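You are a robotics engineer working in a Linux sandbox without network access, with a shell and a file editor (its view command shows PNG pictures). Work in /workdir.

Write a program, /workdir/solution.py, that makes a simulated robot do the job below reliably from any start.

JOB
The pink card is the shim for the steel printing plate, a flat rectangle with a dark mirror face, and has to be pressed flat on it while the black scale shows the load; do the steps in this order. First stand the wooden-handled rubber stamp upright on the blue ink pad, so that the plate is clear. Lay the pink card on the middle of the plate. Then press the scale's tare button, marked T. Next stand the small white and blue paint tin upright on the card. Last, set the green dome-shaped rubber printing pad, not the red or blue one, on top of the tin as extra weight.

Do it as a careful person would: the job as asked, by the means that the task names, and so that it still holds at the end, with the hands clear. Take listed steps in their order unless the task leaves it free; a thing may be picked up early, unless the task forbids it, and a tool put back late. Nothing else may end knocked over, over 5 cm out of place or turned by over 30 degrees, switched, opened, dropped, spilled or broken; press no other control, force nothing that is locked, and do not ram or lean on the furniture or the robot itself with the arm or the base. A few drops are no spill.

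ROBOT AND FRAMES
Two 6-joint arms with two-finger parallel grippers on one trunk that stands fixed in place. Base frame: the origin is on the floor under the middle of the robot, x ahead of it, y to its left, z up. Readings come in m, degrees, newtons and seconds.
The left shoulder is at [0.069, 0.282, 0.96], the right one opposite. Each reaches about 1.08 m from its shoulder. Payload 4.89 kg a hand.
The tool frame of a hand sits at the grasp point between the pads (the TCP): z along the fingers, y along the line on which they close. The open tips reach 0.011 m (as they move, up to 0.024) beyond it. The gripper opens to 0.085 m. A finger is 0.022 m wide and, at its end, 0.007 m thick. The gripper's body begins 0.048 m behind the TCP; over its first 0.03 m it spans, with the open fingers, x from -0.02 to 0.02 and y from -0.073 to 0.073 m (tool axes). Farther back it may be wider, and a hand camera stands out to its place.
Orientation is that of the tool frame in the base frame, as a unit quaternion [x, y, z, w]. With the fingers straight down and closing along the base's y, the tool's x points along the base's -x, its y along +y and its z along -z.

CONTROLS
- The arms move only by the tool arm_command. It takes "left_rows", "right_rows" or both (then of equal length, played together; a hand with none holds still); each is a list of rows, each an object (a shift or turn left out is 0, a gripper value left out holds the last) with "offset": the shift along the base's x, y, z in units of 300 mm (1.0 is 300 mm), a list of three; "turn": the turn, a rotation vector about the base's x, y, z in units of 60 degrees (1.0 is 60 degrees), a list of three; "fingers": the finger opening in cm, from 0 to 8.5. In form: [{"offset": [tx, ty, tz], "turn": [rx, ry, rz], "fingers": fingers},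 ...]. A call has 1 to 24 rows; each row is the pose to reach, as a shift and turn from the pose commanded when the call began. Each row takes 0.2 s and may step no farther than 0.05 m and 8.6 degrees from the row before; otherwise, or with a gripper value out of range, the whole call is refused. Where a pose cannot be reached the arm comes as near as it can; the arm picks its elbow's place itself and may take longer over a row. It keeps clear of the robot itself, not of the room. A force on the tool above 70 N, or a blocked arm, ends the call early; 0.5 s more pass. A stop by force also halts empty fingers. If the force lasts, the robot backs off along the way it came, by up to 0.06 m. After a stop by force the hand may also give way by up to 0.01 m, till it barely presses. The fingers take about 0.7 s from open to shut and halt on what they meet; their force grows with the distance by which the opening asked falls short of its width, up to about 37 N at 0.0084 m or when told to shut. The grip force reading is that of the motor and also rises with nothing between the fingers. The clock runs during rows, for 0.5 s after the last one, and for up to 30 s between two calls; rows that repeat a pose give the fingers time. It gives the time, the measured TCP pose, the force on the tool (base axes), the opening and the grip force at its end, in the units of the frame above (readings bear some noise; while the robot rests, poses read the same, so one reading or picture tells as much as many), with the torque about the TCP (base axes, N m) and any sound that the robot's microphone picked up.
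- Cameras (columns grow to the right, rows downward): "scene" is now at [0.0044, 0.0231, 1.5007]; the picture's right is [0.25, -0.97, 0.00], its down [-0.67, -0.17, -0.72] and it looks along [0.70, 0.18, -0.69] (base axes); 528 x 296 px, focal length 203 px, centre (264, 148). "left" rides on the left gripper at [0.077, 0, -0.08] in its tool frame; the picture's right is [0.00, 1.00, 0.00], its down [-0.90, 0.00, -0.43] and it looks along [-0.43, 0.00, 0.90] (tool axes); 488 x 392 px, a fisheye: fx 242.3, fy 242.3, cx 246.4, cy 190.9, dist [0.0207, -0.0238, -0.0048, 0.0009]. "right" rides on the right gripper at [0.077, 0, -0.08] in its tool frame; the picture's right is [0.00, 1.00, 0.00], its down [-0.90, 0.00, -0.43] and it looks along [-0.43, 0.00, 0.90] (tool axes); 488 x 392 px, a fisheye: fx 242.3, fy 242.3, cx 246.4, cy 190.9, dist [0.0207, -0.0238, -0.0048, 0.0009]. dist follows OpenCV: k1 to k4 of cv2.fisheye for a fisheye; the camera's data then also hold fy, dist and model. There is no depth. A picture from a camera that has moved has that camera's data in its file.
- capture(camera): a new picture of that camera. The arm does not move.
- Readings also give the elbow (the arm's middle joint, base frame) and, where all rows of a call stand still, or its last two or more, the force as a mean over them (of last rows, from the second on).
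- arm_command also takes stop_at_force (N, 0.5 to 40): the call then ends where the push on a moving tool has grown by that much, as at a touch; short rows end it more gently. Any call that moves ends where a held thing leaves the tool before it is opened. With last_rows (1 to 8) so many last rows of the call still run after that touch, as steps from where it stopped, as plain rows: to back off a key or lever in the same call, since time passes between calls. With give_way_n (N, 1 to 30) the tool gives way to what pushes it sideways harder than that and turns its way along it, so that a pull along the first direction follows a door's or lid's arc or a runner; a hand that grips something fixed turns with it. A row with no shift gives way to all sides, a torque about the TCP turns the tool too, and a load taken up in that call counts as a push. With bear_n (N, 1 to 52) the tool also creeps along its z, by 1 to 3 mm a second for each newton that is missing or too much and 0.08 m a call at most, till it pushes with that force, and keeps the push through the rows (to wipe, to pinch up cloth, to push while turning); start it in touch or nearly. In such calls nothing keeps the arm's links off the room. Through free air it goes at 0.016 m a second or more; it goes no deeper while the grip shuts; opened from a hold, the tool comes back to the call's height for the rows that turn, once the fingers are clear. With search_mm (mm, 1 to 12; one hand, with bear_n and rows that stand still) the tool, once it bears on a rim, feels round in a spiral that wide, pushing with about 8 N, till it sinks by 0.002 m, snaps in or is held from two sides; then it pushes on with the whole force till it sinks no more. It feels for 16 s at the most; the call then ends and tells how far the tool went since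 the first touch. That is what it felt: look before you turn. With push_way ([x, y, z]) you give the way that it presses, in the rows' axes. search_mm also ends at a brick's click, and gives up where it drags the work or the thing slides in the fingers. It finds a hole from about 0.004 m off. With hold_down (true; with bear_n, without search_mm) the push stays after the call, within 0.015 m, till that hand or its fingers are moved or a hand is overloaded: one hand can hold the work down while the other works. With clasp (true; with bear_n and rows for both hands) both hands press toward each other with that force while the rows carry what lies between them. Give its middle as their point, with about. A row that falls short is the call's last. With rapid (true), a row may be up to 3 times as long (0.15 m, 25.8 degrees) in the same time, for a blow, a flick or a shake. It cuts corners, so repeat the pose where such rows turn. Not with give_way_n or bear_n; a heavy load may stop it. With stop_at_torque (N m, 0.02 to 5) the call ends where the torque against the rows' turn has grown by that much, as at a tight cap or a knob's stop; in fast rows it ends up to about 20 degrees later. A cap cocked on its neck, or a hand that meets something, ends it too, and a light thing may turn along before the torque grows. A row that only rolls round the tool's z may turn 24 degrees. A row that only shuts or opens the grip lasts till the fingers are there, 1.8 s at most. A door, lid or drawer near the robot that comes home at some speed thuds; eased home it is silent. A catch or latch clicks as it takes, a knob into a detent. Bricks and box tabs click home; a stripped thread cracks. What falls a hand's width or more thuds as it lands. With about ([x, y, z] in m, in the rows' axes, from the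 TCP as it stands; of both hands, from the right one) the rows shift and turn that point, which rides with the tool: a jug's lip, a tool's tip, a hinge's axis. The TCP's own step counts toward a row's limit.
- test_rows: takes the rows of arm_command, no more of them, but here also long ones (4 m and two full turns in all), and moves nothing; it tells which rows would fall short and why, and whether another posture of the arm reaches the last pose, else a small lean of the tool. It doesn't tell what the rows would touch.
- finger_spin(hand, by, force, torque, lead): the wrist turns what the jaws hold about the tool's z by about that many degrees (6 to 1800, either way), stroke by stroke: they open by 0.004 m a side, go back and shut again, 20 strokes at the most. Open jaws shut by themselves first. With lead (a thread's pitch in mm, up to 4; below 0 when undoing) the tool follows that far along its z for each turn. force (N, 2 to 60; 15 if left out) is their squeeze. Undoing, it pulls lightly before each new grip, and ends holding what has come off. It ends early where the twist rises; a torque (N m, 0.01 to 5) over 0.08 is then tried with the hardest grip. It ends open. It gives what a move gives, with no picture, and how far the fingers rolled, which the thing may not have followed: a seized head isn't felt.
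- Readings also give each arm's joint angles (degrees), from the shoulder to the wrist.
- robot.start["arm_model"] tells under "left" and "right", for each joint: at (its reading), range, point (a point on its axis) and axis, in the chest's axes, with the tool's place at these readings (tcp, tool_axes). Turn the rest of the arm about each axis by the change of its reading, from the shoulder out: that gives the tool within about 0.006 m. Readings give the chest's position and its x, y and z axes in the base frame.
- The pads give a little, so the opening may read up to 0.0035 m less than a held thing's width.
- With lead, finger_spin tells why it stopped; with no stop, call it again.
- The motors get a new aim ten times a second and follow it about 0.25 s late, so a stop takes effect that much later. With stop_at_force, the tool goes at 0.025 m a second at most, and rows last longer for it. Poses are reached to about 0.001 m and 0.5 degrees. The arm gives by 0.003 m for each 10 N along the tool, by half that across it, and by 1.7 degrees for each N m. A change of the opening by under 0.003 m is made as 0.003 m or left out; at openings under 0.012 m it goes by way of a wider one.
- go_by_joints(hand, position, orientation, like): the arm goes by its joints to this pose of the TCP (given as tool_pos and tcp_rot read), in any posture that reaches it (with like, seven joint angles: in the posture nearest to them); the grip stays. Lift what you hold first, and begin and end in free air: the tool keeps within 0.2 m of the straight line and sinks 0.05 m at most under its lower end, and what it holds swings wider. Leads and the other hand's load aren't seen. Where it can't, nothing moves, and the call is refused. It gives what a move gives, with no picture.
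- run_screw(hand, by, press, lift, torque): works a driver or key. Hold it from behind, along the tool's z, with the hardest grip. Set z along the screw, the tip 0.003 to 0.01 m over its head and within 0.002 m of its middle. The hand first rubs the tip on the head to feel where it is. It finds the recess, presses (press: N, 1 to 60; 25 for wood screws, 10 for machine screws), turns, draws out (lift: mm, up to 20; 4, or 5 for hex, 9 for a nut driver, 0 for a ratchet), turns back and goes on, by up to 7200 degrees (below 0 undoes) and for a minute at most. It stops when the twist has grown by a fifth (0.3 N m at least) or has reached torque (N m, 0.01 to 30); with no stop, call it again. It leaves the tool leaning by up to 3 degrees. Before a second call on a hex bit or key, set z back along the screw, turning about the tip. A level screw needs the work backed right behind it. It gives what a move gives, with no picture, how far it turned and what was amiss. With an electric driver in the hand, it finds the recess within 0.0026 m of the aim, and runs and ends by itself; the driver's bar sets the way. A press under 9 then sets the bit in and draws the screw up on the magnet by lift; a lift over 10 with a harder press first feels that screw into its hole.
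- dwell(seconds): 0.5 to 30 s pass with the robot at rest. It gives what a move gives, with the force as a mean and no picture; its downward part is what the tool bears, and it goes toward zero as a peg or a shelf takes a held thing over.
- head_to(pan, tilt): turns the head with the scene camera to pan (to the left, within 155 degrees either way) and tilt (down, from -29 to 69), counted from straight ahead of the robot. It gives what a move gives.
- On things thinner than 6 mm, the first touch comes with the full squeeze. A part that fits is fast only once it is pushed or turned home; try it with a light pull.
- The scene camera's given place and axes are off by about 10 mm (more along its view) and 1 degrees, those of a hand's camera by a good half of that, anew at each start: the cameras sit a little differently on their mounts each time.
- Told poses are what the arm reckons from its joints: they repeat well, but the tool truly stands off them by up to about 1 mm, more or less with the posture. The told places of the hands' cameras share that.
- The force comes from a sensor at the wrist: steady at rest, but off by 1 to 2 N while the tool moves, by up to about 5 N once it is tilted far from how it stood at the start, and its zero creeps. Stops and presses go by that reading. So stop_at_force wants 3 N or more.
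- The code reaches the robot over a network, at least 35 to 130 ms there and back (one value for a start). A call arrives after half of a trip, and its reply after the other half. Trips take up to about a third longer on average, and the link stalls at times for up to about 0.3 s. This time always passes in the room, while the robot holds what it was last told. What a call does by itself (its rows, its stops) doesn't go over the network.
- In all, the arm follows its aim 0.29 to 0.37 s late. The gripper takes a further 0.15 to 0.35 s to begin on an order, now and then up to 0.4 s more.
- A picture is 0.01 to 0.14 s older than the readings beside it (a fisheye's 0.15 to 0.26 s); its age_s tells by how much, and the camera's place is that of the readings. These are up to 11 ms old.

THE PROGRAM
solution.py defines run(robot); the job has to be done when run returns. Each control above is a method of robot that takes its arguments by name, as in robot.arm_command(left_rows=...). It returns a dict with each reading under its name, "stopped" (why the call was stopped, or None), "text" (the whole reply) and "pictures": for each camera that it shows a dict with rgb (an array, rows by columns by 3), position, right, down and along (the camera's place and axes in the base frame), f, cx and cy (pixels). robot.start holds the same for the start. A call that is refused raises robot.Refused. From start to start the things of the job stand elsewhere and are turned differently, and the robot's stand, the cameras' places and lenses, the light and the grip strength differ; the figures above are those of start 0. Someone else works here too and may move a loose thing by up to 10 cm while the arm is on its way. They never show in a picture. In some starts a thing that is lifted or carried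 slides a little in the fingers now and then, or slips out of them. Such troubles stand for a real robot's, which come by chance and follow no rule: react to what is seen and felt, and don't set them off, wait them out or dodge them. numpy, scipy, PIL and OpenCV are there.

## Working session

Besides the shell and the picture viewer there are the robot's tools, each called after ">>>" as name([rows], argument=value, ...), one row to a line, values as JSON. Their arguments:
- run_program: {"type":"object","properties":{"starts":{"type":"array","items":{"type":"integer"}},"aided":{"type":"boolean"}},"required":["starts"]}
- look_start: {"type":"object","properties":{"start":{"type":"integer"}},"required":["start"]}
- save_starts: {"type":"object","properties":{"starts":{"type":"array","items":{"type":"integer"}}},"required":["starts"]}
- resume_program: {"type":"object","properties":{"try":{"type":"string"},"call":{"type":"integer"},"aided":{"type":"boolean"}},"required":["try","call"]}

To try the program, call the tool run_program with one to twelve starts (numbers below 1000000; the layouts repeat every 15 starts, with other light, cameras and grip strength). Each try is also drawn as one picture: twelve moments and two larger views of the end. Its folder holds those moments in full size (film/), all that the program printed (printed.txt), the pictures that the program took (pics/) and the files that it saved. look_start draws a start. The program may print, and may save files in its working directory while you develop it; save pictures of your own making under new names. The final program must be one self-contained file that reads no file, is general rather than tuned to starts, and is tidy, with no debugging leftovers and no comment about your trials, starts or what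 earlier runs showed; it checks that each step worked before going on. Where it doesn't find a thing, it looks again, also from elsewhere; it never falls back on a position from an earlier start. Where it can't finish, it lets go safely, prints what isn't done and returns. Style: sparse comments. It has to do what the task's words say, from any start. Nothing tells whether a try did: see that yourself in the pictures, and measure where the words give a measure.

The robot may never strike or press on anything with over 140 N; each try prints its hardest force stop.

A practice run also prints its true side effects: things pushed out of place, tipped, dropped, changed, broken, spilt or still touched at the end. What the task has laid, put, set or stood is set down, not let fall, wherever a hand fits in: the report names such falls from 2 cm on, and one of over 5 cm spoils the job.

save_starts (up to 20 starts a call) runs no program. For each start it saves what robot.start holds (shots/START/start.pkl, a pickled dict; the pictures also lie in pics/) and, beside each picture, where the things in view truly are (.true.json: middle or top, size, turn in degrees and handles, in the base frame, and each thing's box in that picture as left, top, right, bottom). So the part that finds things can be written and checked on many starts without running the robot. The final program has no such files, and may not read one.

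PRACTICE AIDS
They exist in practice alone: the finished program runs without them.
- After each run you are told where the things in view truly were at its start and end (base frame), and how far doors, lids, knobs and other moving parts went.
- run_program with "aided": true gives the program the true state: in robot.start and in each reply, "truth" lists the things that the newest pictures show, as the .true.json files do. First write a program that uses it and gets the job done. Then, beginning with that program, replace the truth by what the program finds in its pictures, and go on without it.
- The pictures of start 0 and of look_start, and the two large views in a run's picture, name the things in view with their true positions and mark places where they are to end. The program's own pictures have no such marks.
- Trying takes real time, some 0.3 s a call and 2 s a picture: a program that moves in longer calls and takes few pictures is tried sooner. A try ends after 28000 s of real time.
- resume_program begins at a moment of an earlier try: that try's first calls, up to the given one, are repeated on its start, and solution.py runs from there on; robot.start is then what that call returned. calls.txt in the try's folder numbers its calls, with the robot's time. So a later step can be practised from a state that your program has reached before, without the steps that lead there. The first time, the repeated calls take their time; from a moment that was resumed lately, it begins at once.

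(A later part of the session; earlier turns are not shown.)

```bash
cd /workdir && sed -n 1,280p dev/job.py
```

```text
# height of the TCP over the foot, width there, and the opening that clears it
HOLDS = {"stamp": (0.062, 0.0326, 0.065), "tin": (0.045, 0.074, 0.085), "green pad": (0.031, 0.053, 0.085)}
# x, distance out from the middle of the work, yaw outwards, lean and number of pictures
STATIONS = ((0.55, 0.36, 30, 35, 2), (0.62, 0.33, 62, 0, 2), (0.52, 0.2, 0, 0, 1), (0.6, 0.07, -75, 0, 2))
HOVER = 0.07
CARD_LENGTH = 0.127
OVERHANG = 0.042


def card_grip(hand, far_end, yaw, slope, dip, opening):
    """TCP pose with the card's near end on the lower finger while the card rises from `far_end` by `slope`."""
    rotation = pointing_ahead(yaw, dip, SIDES[hand.side])
    near_end = far_end - CARD_LENGTH * (np.cos(np.radians(slope)) * heading(yaw) - np.sin(np.radians(slope)) * UP)
    return near_end + rotation.apply([0, -SIDES[hand.side] * opening / 2, -0.002]), rotation


def must(stopped):
    if stopped:
        raise Setback(stopped)


def off_centre(thing, support):
    """How far a thing is from resting on the middle of its support; a degree of turn counts as a millimetre."""
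    turned = abs(wrap(thing.yaw - support.yaw, 180)) if thing.name == "card" else 0.0
    return max(np.linalg.norm(thing.position - support.top), 0.001 * turned, 0.01 * np.linalg.norm(thing.tilt))


class Job:
    def __init__(self, robot):
        self.hands = [Hand(robot, side) for side in SIDES]
        self.hand = self.room = None
        self.mapped = None  # where the ink pad was when the bench was mapped; None while the map is in doubt
        self.middle = np.clip(np.mean([hand.position[1] for hand in self.hands]), 0.0, 0.2)
        self.things = [make() for make in (make_scale, make_felt, make_card, make_stamp, make_tin, make_dome)]
        self.scale, self.felt, self.card, self.stamp, self.tin, self.dome = self.things
        self.done, self.placings, self.surveys = set(), Counter(), 0

    # --- moving about

    def travel(self, hand, position, rotation, opening=None):
        """Takes a hand to a pose, clear of everything, once the other hand is out of the way."""
        if hand is not self.hand:
            for other in self.hands:
                if other is not hand:
                    self.park(other)
            self.hand = hand
        if opening is not None and abs(opening - hand.opening) > 0.003:
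            hand.grip(opening)
        self.go(hand, position, rotation)

    def go(self, hand, position, rotation):
        path = self.room.route(hand, position, rotation) if self.room else [(position, rotation)]
        if path is None:
            raise Setback(f"no clear way for the {hand.side} hand")
        step = 0.025 if hand.load else 0.04
        if self.room and path[0][0][2] > hand.position[2] + 0.01:
            must(hand.move(*path.pop(0), step=step))
        must(hand.follow(path, step=step))
        if path[-1][0][2] > position[2] + 0.004:
            must(hand.move(position, rotation, **({"step": 0.005, "stop_at_force": 8} if hand.load else {})))

    def park(self, hand):
        s = SIDES[hand.side]
        position = np.array([0.42, 0.62 * s, 1.17])
        if np.linalg.norm(hand.position - position) > 0.02:
            self.go(hand, position, pointing_down(20 * s))

    def release(self, hand, fallen=False):
        opening = HOLDS.get(hand.thing.name, (0, 0, 0.035))[2]
        hand.leave(fallen)
        hand.grip(opening)
        hand.move(hand.position + HOVER * UP, step=0.02)

    def let_go(self):
        """Sets down whatever is still held, on a bare spot if it can, and lifts the hand off."""
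        hand = self.hand
        with suppress(Setback):
            if hand and hand.thing:
                (self.lay if hand.thing is self.card else self.put)(hand, self.room.free_spot(hand.thing))
        with suppress(Setback):
            if hand and hand.thing:
                hand.touch_down(hand.position - (np.vstack(hand.in_room(hand.load))[:, 2].min() - BENCH) * UP, 4)
                self.release(hand, fallen=True)
        if hand and hand.position[2] < BENCH + 0.11:
            hand.move(at_height(hand.position, BENCH + 0.13), step=0.02)

    # --- looking

    def survey(self):
        """Looks over the whole bench with both hands, each time from other places, and maps it; gives the views."""
        views, clouds, shift = [], [], 0.04 * (self.surveys % 3)
        self.surveys += 1
        for hand in self.hands:
            s, sets = SIDES[hand.side], []
            for x, y, yaw, lean, count in STATIONS:
                rotation, aside = pointing_down(s * yaw, lean), heading(s * (yaw - np.copysign(90, yaw)))
                places = [x - shift, self.middle + s * (y + shift), 1.16] + np.outer(0.045 * np.arange(count), aside)
                while posture(hand.side, places, np.array([rotation.as_matrix()] * count))[1].max() > 0.785:
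                    places += [-0.005, 0.005 * s, 0]
                sets.append([])
                for place in places:
                    self.travel(hand, place, rotation, 0.085)
                    sets[-1].append(hand.look())
            if not hand.mount.any() and not calibrate([pictures[0] for pictures in sets], BENCH):
                hand.mount[:] = 0
                raise Setback(f"the {hand.side} camera's pictures do not agree")
            views += sum(sets, [])
            clouds += [stereo(*pair) for pair in sets if len(pair) == 2]
        self.room = Room(views, self.things)
        if self.scale.position is None and spot(self.stamp, views, PLATE_TOP, self.room.on_bench, []):
            spot_scale(self.scale, views, self.stamp.position)
        for thing in self.things:
            if thing not in self.done:
                self.see(thing, views, reach=np.inf)
        self.room.furnish(views, np.vstack(clouds))
        if missing := [thing.name for thing in self.things if thing.position is None]:
            raise Setback("not to be seen: " + ", ".join(missing))
        self.mapped = self.felt.position
        return views

    def covers(self, thing):
        later = self.things[self.things.index(thing) + 1:]
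        return [part for other in later if other.position is not None for part in other.placed(other.body)]

    def see(self, thing, views, reach=0.15):
        """Updates a thing's place from the views; tells whether they show it."""
        if thing is self.scale:
            thing.seen = thing.position is not None and spot_scale(thing, views, thing.position)
        elif thing.tilt.any():
            thing.seen = fit_outline(thing, views, thing.pose, self.covers(thing), expected=True)[1] > GOOD_MATCH
        else:
            under = [t for t in self.things[:self.things.index(thing)] if t is not self.stamp]
            ground = np.maximum(self.room.heights(under), BENCH)
            last = BENCH * UP if thing.position is None else thing.position

            def allowed(pose):
                near = np.linalg.norm(pose[:2] - last[:2]) < reach
                return near and self.room.on_bench(pose) and abs(ground[self.room.index(pose)] - pose[2]) < 0.001

            levels = sorted(np.unique(ground), key=lambda z: abs(z - last[2]))
            thing.seen = any(spot(thing, views, float(z), allowed, self.covers(thing)) for z in levels)
            if thing.seen:
                beneath = ground[self.room.index(np.vstack(thing.placed([0.8 * part for part in thing.marks])))]
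                thing.seen = beneath.max() < thing.position[2] + 0.001
        return thing.seen

    def see_fallen(self, thing, views, reach):
        """Like `see`, for a thing that may rest in any attitude."""
        if thing.colour is None or not spot_fallen(thing, views, reach, self.covers(thing)):
            thing.tilt = np.zeros(2)
            self.see(thing, views, reach)
        elif np.linalg.norm(thing.tilt) < (3 if thing is self.card else 9):
            pose, thing.tilt = thing.pose, np.zeros(2)
            if not self.see(thing, views):
                thing.pose, thing.seen = pose, True
        else:
            thing.seen = True
        thing.fallen = thing.fallen and not thing.seen
        return thing.seen

    def views_of(self, thing):
        """Views of a thing's last place: from where the hand is, if that is near, and from three more sides."""
        lean, yaw = (a.ravel() for a in np.meshgrid((0, 20, 40), np.arange(-180, 180, 30)))
        rotations, awkward = pointing_down(yaw, lean), np.abs(lean - 20 * thing.fallen) / 20
        target = at_height(thing.position, min(thing.top[2], BENCH + 0.04) if thing.fallen else thing.top[2])
        positions = target - 0.16 * rotations.apply(UP)
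        if np.linalg.norm(self.hand.position - thing.position) < 0.2:
            yield self.hand.look()
        for _ in range(3):
            costs = [self.room.ease(hand, positions, rotations, 0.085, rise=0) + awkward + 2 * (hand is not self.hand)
                     for hand in self.hands]
            for h, best in cheapest(costs):
                with suppress(Setback):
                    self.travel(self.hands[h], positions[best], rotations[best], 0.085)
                    awkward += 4 * (np.abs(wrap(yaw - yaw[best])) < 80)
                    break
            yield self.hand.look()

    def find(self, thing):
        """Looks for a thing near its last place, then all over the bench."""
        views = []
        for view in self.views_of(thing):
            views.append(view)
            if not thing.fallen and not thing.tilt.any() and self.see(thing, [view]):
                return
        if self.see_fallen(thing, views, 0.18):
            return
        self.done.discard(thing)
        for _ in range(2):
            views = self.survey()
            if thing.seen or self.see_fallen(thing, views, 0.45):
                return
        raise Unfinished(f"the {thing.name} is not to be seen")

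    def confirm(self, thing, hand, within):
        """Looks again at a thing that the hand is about to meet; tells whether it shows."""
        position, yaw = thing.position, thing.yaw
        if self.see(thing, [hand.look()]):
            turned = abs(wrap(thing.yaw - yaw, 180)) if thing is self.card else 0
            if np.linalg.norm(thing.position - position) > within or turned > 500 * within:
                raise Setback(f"the {thing.name} has moved")
        return thing.seen

    def expect(self, thing, hand, within):
        if not self.confirm(thing, hand, within):
            raise Setback(f"the {thing.name} is not where it was")

    def judge(self, thing, support):
        """Counts a thing that was just seen as done if it rests on the middle of its support."""
        self.placings[thing] += 1
        if off_centre(thing, support) < 0.003 + 0.002 * self.placings[thing]:
            self.done.add(thing)

    def holds(self, thing, support):
        return thing in self.done and off_centre(thing, support) < 0.015

    # --- stamp, tin and pad

    def choose_hold(self, thing, support):
        """The hand and its pose for taking a thing so that it can be stood upright on the support."""
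        height, width, opening = HOLDS[thing.name]
        lean, yaw = np.meshgrid(np.arange(-78, 79, 13), np.arange(-180, 180, 15), indexing="ij")
        yaw = yaw + bearing(thing.tilt)
        rotations = thing.tipping * pointing_down(yaw, lean)
        axes, aligned = rotations.as_matrix(), thing.period and support.period
        positions = np.tile(thing.placed([height * UP])[0], (len(axes), 1))
        if thing.tilt.any():
            shut = positions[:, None] + hand_points(width) @ axes.swapaxes(1, 2)
            positions[:, 2] += np.clip(self.room.sunk(self.room.relief(0.004, [thing]), shut) + 0.004, 0, 0.02)
        awkward = np.where((np.abs(axes[:, 2, 1]) < 0.1) & (axes[:, 2, 2] < -0.55), 4 * (1 + axes[:, 2, 2]), np.inf)
        upright, costs = pointing_down(yaw + (support.yaw - thing.yaw if aligned else 0), lean), []
        for hand in self.hands:
            here = (self.room.ease(hand, positions, rotations, opening, [thing]) + awkward).reshape(yaw.shape)
            there = self.room.ease(hand, support.top + height * UP, upright, opening, [thing]).reshape(yaw.shape)
            there = np.minimum(there, np.roll(there, 12, 1)) if aligned else there.min(1, keepdims=True)
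            costs.append((here + there + np.abs(lean) / 15).ravel() + 0.3 * (hand is not self.hand))
        for h, best in cheapest(costs, 12):
            with suppress(Setback):
                self.travel(self.hands[h], positions[best] + HOVER * UP, rotations[best], opening)
                return self.hands[h], positions[best] - thing.position, rotations[best]
        raise Setback(f"no room to take the {thing.name}")

    def pick(self, thing, support):
        width = HOLDS[thing.name][1]
        self.done.discard(thing)
        hand, offset, rotation = self.choose_hold(thing, support)
        self.expect(thing, hand, 0.012)
        pose = thing.pose
        must(hand.move(pose[:3] + offset + 0.05 * UP, rotation))
        blocked = hand.move(pose[:3] + offset, rotation, step=0.005, stop_at_force=5)
        self.confirm(thing, hand, 0.009)
        thing.pose = pose
        if not blocked:
            hand.grip(width - 0.012)
        if blocked or abs(hand.opening - width) > 0.007:
            hand.take(thing)
            self.release(hand, fallen=True)
            raise Setback(f"the fingers did not close on the {thing.name}")
        hand.take(thing)
        return hand

    def over(self, hand, support):
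        """Brings the held thing upright over the middle of a support; gives the TCP's place for setting it down."""
        thing = hand.thing
        turns = support.yaw - thing.yaw + np.array([0, 180]) if thing.period and support.period else range(-180, 180, 15)
        rotations = Rot.from_rotvec(np.outer(turns, UP), degrees=True) * thing.tipping.inv() * hand.rotation
        positions = support.top - rotations.apply(hand.foot)
        costs = self.room.ease(hand, positions, rotations, HOLDS[thing.name][2], [thing])
        for best, in cheapest(costs + np.abs(wrap(np.array(turns))) / 90, 3):
            if self.room.route(hand, positions[best] + CARRY * UP, rotations[best]):
                self.travel(hand, positions[best] + CARRY * UP, rotations[best])
                return positions[best]
        raise Setback(f"no room to set the {thing.name} down")

    def put(self, hand, support):
        place = self.over(hand, support)
        for _ in range(3 if support.colour else 0):
            pose, above = support.pose, hand.position
```

```bash
cd /workdir && sed -n 281,545p dev/job.py
```

```text
            if not self.see(support, [hand.look()]):
                self.travel(hand, above - 0.065 * unit(hand.rotation.apply([1, 0, 0]) * [1, 1, 0]), hand.rotation)
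                if not self.see(support, [hand.look()]):
                    raise Setback(f"the {support.name} is not where it was")
                self.travel(hand, above, hand.rotation)
            if np.linalg.norm(support.position - pose[:3]) < 0.008:
                support.pose = pose
                break
            if support is not self.felt:
                support.fallen, support.seen = True, False
                raise Setback(f"the {support.name} has moved")
            place = self.over(hand, support)
        if not hand.touch_down(place, 4.5):
            raise Setback(f"nothing bears the {hand.thing.name}")
        self.release(hand)

    def set_aside(self, thing):
        spot = self.room.free_spot(thing)
        self.put(self.pick(thing, spot), spot)
        thing.fallen = True

    def stand(self, thing, support):
        if thing.tilt.any():
            return self.set_aside(thing)
        if thing is self.stamp:
            self.find(support)
        self.put(self.pick(thing, support), support)
        self.find(thing)
        self.judge(thing, support)

    # --- card

    def edge_places(self):
        """Where the card would jut over the front edge for one of the hands to pinch it."""
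        ahead = -np.degrees(np.arctan(self.room.slope))
        for hand, y in product(self.hands, np.arange(0.03, 0.181, 0.03)):
            s = SIDES[hand.side]
            yaw, crossing = ahead - 20 * s, np.array([self.room.offset - s * y * self.room.slope, -s * y, BENCH])
            position = crossing + (CARD_LENGTH / 2 - OVERHANG) * heading(yaw)
            if self.can_pinch(hand, position, yaw):
                yield position, yaw

    def can_pinch(self, hand, position, yaw):
        near_end, s = position - CARD_LENGTH / 2 * heading(yaw), SIDES[hand.side]
        if not (-0.051 < self.room.inward(near_end) < -0.031 and 0.0 < -s * near_end[1] < 0.19 and 8 < -s * yaw < 32):
            return False
        far_end = position + CARD_LENGTH / 2 * heading(yaw)
        places, rotations = zip(*[card_grip(hand, far_end, yaw, slope, 20, 0.01) for slope in (0, 20)])
        return np.isfinite(self.room.ease(hand, np.array(places), Rot.concatenate(rotations), 0.03, [self.card])).all()

    def slide_paths(self, places, height):
        """Positions and turns of the card along the clearest ways to the places."""
        card, room = self.card, self.room
        space = room.space(room.relief(0, [card]) < places[0][0][2] + 0.004)
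        outline = shell((-0.0635, 0.0635), (-0.038, 0.038), (0, 0))[:, :2] @ [1, 1j]
        t, paths = np.linspace(0, 1, 25), []
        detours = [0, *(r * np.exp(1j * a) for r in (0.04, 0.09) for a in np.arange(8) * np.pi / 4)]
        for (position, yaw), detour, turning in product(places, detours, ((0, 0.85), (0, 0.4), (0.45, 0.85))):
            start, end = card.position[:2] @ [1, 1j], position[:2] @ [1, 1j]
            track = np.interp(t, [0, 0.5, 1], [start, (start + end) / 2 + detour, end])
            turns = np.interp(t, turning, [0, wrap(yaw - card.yaw, 180)])
            swept = track[:, None] + np.exp(1j * np.radians(card.yaw + turns))[:, None] * outline
            gaps = space[room.index(np.stack([swept.real, swept.imag], -1))].min(1)
            positions = np.c_[track.real, track.imag, np.full(len(t), height)]
            if room.inward(positions[12]) > room.inward(position) - 0.002 or not detour:
                cost = np.abs(np.diff(track)).sum() + 0.001 * abs(turns[-1]) + 60 * np.maximum(0.02 - gaps, 0).mean()
                paths.append((cost, positions, turns))
        return [path[1:] for path in sorted(paths, key=lambda path: path[0])[:6]]

    def slide(self, places):
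        """Draws the card along under the open fingertips; one that leans on something, a short way under shut ones."""
        card = self.card
        leaning = card.tilt.any() or card.position[2] > places[0][0][2] + 0.004
        opening = 0.0 if leaning else 0.085
        height = card.position[2] + 0.0015 + tip_reach(opening)
        for positions, turns in self.slide_paths(places, height):
            if leaning:
                positions = positions[np.linalg.norm(positions - positions[0], axis=1) < 0.11]
                turns = np.zeros(len(positions))
            ways = [(hand, pointing_down(card.yaw + side + turns)) for hand in self.hands for side in (90, -90)]
            costs = [self.room.ease(hand, positions + 0.02 * UP, rotations, opening, [card]).mean()
                     + 1e3 * (np.ptp(posture(hand.side, positions, rotations.as_matrix())[2]) > 250)
                     + 0.3 * (hand is not self.hand) for hand, rotations in ways]
            if min(costs) < 1e3:
                break
        else:
            raise Setback("no room to slide the card")
        hand, rotations = ways[np.argmin(costs)]
        self.travel(hand, positions[0] + 0.09 * UP, rotations[0], opening)
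        self.expect(card, hand, 0.012)
        must(hand.move(at_height(card.position, height + 0.015), step=0.01, stop_at_force=5))
        self.expect(card, hand, 0.005)
        positions = positions + np.outer(np.linspace(1, 0, len(turns)), (card.position - positions[0]) * [1, 1, 0])
        card.seen, card.fallen = False, leaning
        hand.touch_down(positions[0], 3, beyond=0.005)
        if abs(hand.position[2] - height) > 0.006 and not leaning:
            card.fallen = True
            raise Setback("the fingertips are not on the card")
        path = list(zip(positions, rotations))
        stride = 1 if np.linalg.norm(positions[-1] - positions[0]) > 0.03 or abs(turns[-1]) > 15 else 6
        path = [(at_height(p, hand.position[2]), r) for p, r in path[:1] * 4 + path[stride::stride]]
        stopped = hand.follow(path, step=0.002 if leaning else 0.012, turn=5.0, bear_n=9)
        card.pose = np.r_[hand.position[:2], places[0][0][2], card.yaw + turns[-1], 0, 0]
        hand.move(hand.position + 0.1 * UP, step=0.02)
        must(stopped)

    def pinch(self, hand):
        """Takes the jutting end of the card by its faces and lifts it about its far end."""
        card = self.card

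        def grip(slope, dip, opening):
            yaw = wrap(card.yaw, 180)
            return card_grip(hand, card.position + CARD_LENGTH / 2 * heading(yaw), yaw, slope, dip, opening)

        back = -heading(wrap(card.yaw, 180))
        position, rotation = grip(0, 50, 0.01)
        self.travel(hand, position + 0.02 * back + 0.09 * UP, rotation, 0.03)
        self.expect(card, hand, 0.006)
        position, rotation = grip(0, 20, 0.01)
        must(hand.follow([(position + 0.045 * back + 0.06 * UP, rotation), (position + 0.045 * back, rotation)]))
        card.seen = False
        if hand.move(position, rotation, step=0.005, stop_at_force=5):
            hand.move(position + 0.045 * back, rotation, step=0.01)
            raise Setback("the fingers met something at the card")
        hand.grip(0.013)
        must(hand.follow([grip(slope, 20, 0.013) for slope in np.arange(2, 21, 2)]))
        hand.grip(0.0)
        if hand.opening < 0.001:
            hand.grip(0.03)
            raise Setback("the fingers did not close on the card")
        middle = hand.in_room([(0.002 + CARD_LENGTH / 2) * UP])[0]
        card.pose = np.r_[middle, bearing(-back), 20 * np.cross(UP, -back)[:2]]
        hand.take(card)

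    def lay(self, hand, support):
        """Stands the card's far end on the support, lowers its near end on one finger and draws that out."""
        dip = 50

        def grip(slope, opening):
            yaw = wrap(support.yaw, 180)
            return card_grip(hand, support.top + (CARD_LENGTH / 2 - 0.01) * heading(yaw), yaw, slope, dip, opening)

        for _ in range(3):
            position, rotation = grip(dip, 0.0015)
            self.travel(hand, position + 0.025 * UP, rotation)
            if support is self.scale:
                spot_scale(support, [hand.look()], support.position)
            if np.linalg.norm(grip(dip, 0.0015)[0] - position) < 0.005:
                break
        hand.move(position + 0.001 * UP, step=0.002, stop_at_force=3)
        hand.leave()
        slopes = np.linspace(dip, 11, 16)
        openings = np.interp(slopes, (30, dip), (0.034, 0.013))
        hand.follow([grip(dip, 0.013)])
        hand.grip(0.013)
        hand.command([grip(*step) for step in zip(slopes, openings)], openings)
        self.card.pose = np.r_[support.top, support.yaw, 0, 0]
        hand.move(hand.position - 0.028 * heading(wrap(support.yaw, 180)), step=0.003)
        hand.move(hand.position + 0.09 * UP, step=0.02)

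    def lay_card(self):
        """Takes the card one stage nearer to the middle of the plate."""
        card, plate = self.card, self.scale
        self.done -= {card, plate}
        flat = not card.tilt.any()
        if flat and card.position[2] > PLATE_TOP - 0.001:
            self.slide([(plate.position, plate.yaw)])
        elif able := [h for h in self.hands if flat and self.can_pinch(h, card.position, wrap(card.yaw, 180))]:
            self.pinch(able[0])
            self.lay(able[0], plate)
        elif places := list(self.edge_places()):
            self.slide(places)
        else:
            raise Setback("no room at the bench's edge to pinch the card")
        self.find(card)
        if card.position[2] > PLATE_TOP - 0.001:
            self.find(plate)
            self.judge(card, plate)

    # --- tare

    def tare(self):
        scale = self.scale
        rotations = pointing_down(scale.yaw + np.arange(-180, 180, 30))
        button = scale.placed([TARE])[0] + tip_reach(0) * UP
        costs = [self.room.ease(hand, button, rotations, 0, [scale]) + 0.5 * (hand is not self.hand)
                 for hand in self.hands]
        if not cheapest(costs):
            raise Setback("no room to press the tare button")
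        h, best = cheapest(costs)[0]
        hand = self.hands[h]
        self.travel(hand, button + HOVER * UP, rotations[best], 0.0)
        self.expect(scale, hand, 0.004)
        for force in (4, 8):
            hand.touch_down(button, force, beyond=0.006)
            clicked = hand.clicked
            hand.move(button + HOVER * UP, step=0.02)
            zero = shows_zero(scale, hand.look())
            if zero or (clicked and (zero is None or force > 4)):
                return self.done.add(scale)
        raise Setback("the scale does not show zero")

    # --- the whole job

    def steps(self):
        """The steps that do not hold yet: name, action, and the things that must not be on the scale for it."""
        stamp, card, tin, dome = self.stamp, self.card, self.tin, self.dome
        steps = [(self.holds(stamp, self.felt), "standing the stamp on the ink pad",
                  lambda: self.stand(stamp, self.felt), []),
                 (self.holds(card, self.scale), "laying the card on the plate", self.lay_card, [dome, tin]),
                 (self.scale in self.done, "taring the scale", self.tare, [dome, tin]),
                 (self.holds(tin, card), "standing the tin on the card", lambda: self.stand(tin, card), [dome]),
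                 (self.holds(dome, tin), "setting the green pad on the tin", lambda: self.stand(dome, tin), [])]
        return [step[1:] for step in steps if not step[0]]

    def advance(self):
        """Does the next thing that is needed; tells whether the job is complete."""
        if self.mapped is None:
            self.survey()
        elif lost := [thing for thing in self.things if not thing.seen]:
            self.find(lost[-1])
        elif steps := self.steps():
            _, action, later = steps[0]
            if action == self.lay_card and np.linalg.norm(self.felt.position - self.mapped) > 0.02:
                self.survey()
            elif in_the_way := [thing for thing in later if thing.position[2] > BENCH + 0.001]:
                self.set_aside(in_the_way[0])
            else:
                action()
        else:
            self.find(self.stamp)
            return not self.steps()
        return False

    def work(self):
        setbacks = Counter()
        for _ in range(60):
            try:
                if self.advance():
                    return
            except Setback as why:
                print(why)
                setbacks[str(why)] += 1
                if setbacks[str(why)] > 4:
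                    break
                if setbacks[str(why)] > 1:
                    self.mapped = None
                self.let_go()
        raise Unfinished("too many setbacks")


def run(robot):
    job = Job(robot)
    try:
        job.work()
    except (Unfinished, robot.Refused) as why:
        print(f"{why}; not done: " + ", ".join(name for name, _, _ in job.steps()))
        job.let_go()
    for hand in job.hands:
        with suppress(Setback):
            job.park(hand)
```

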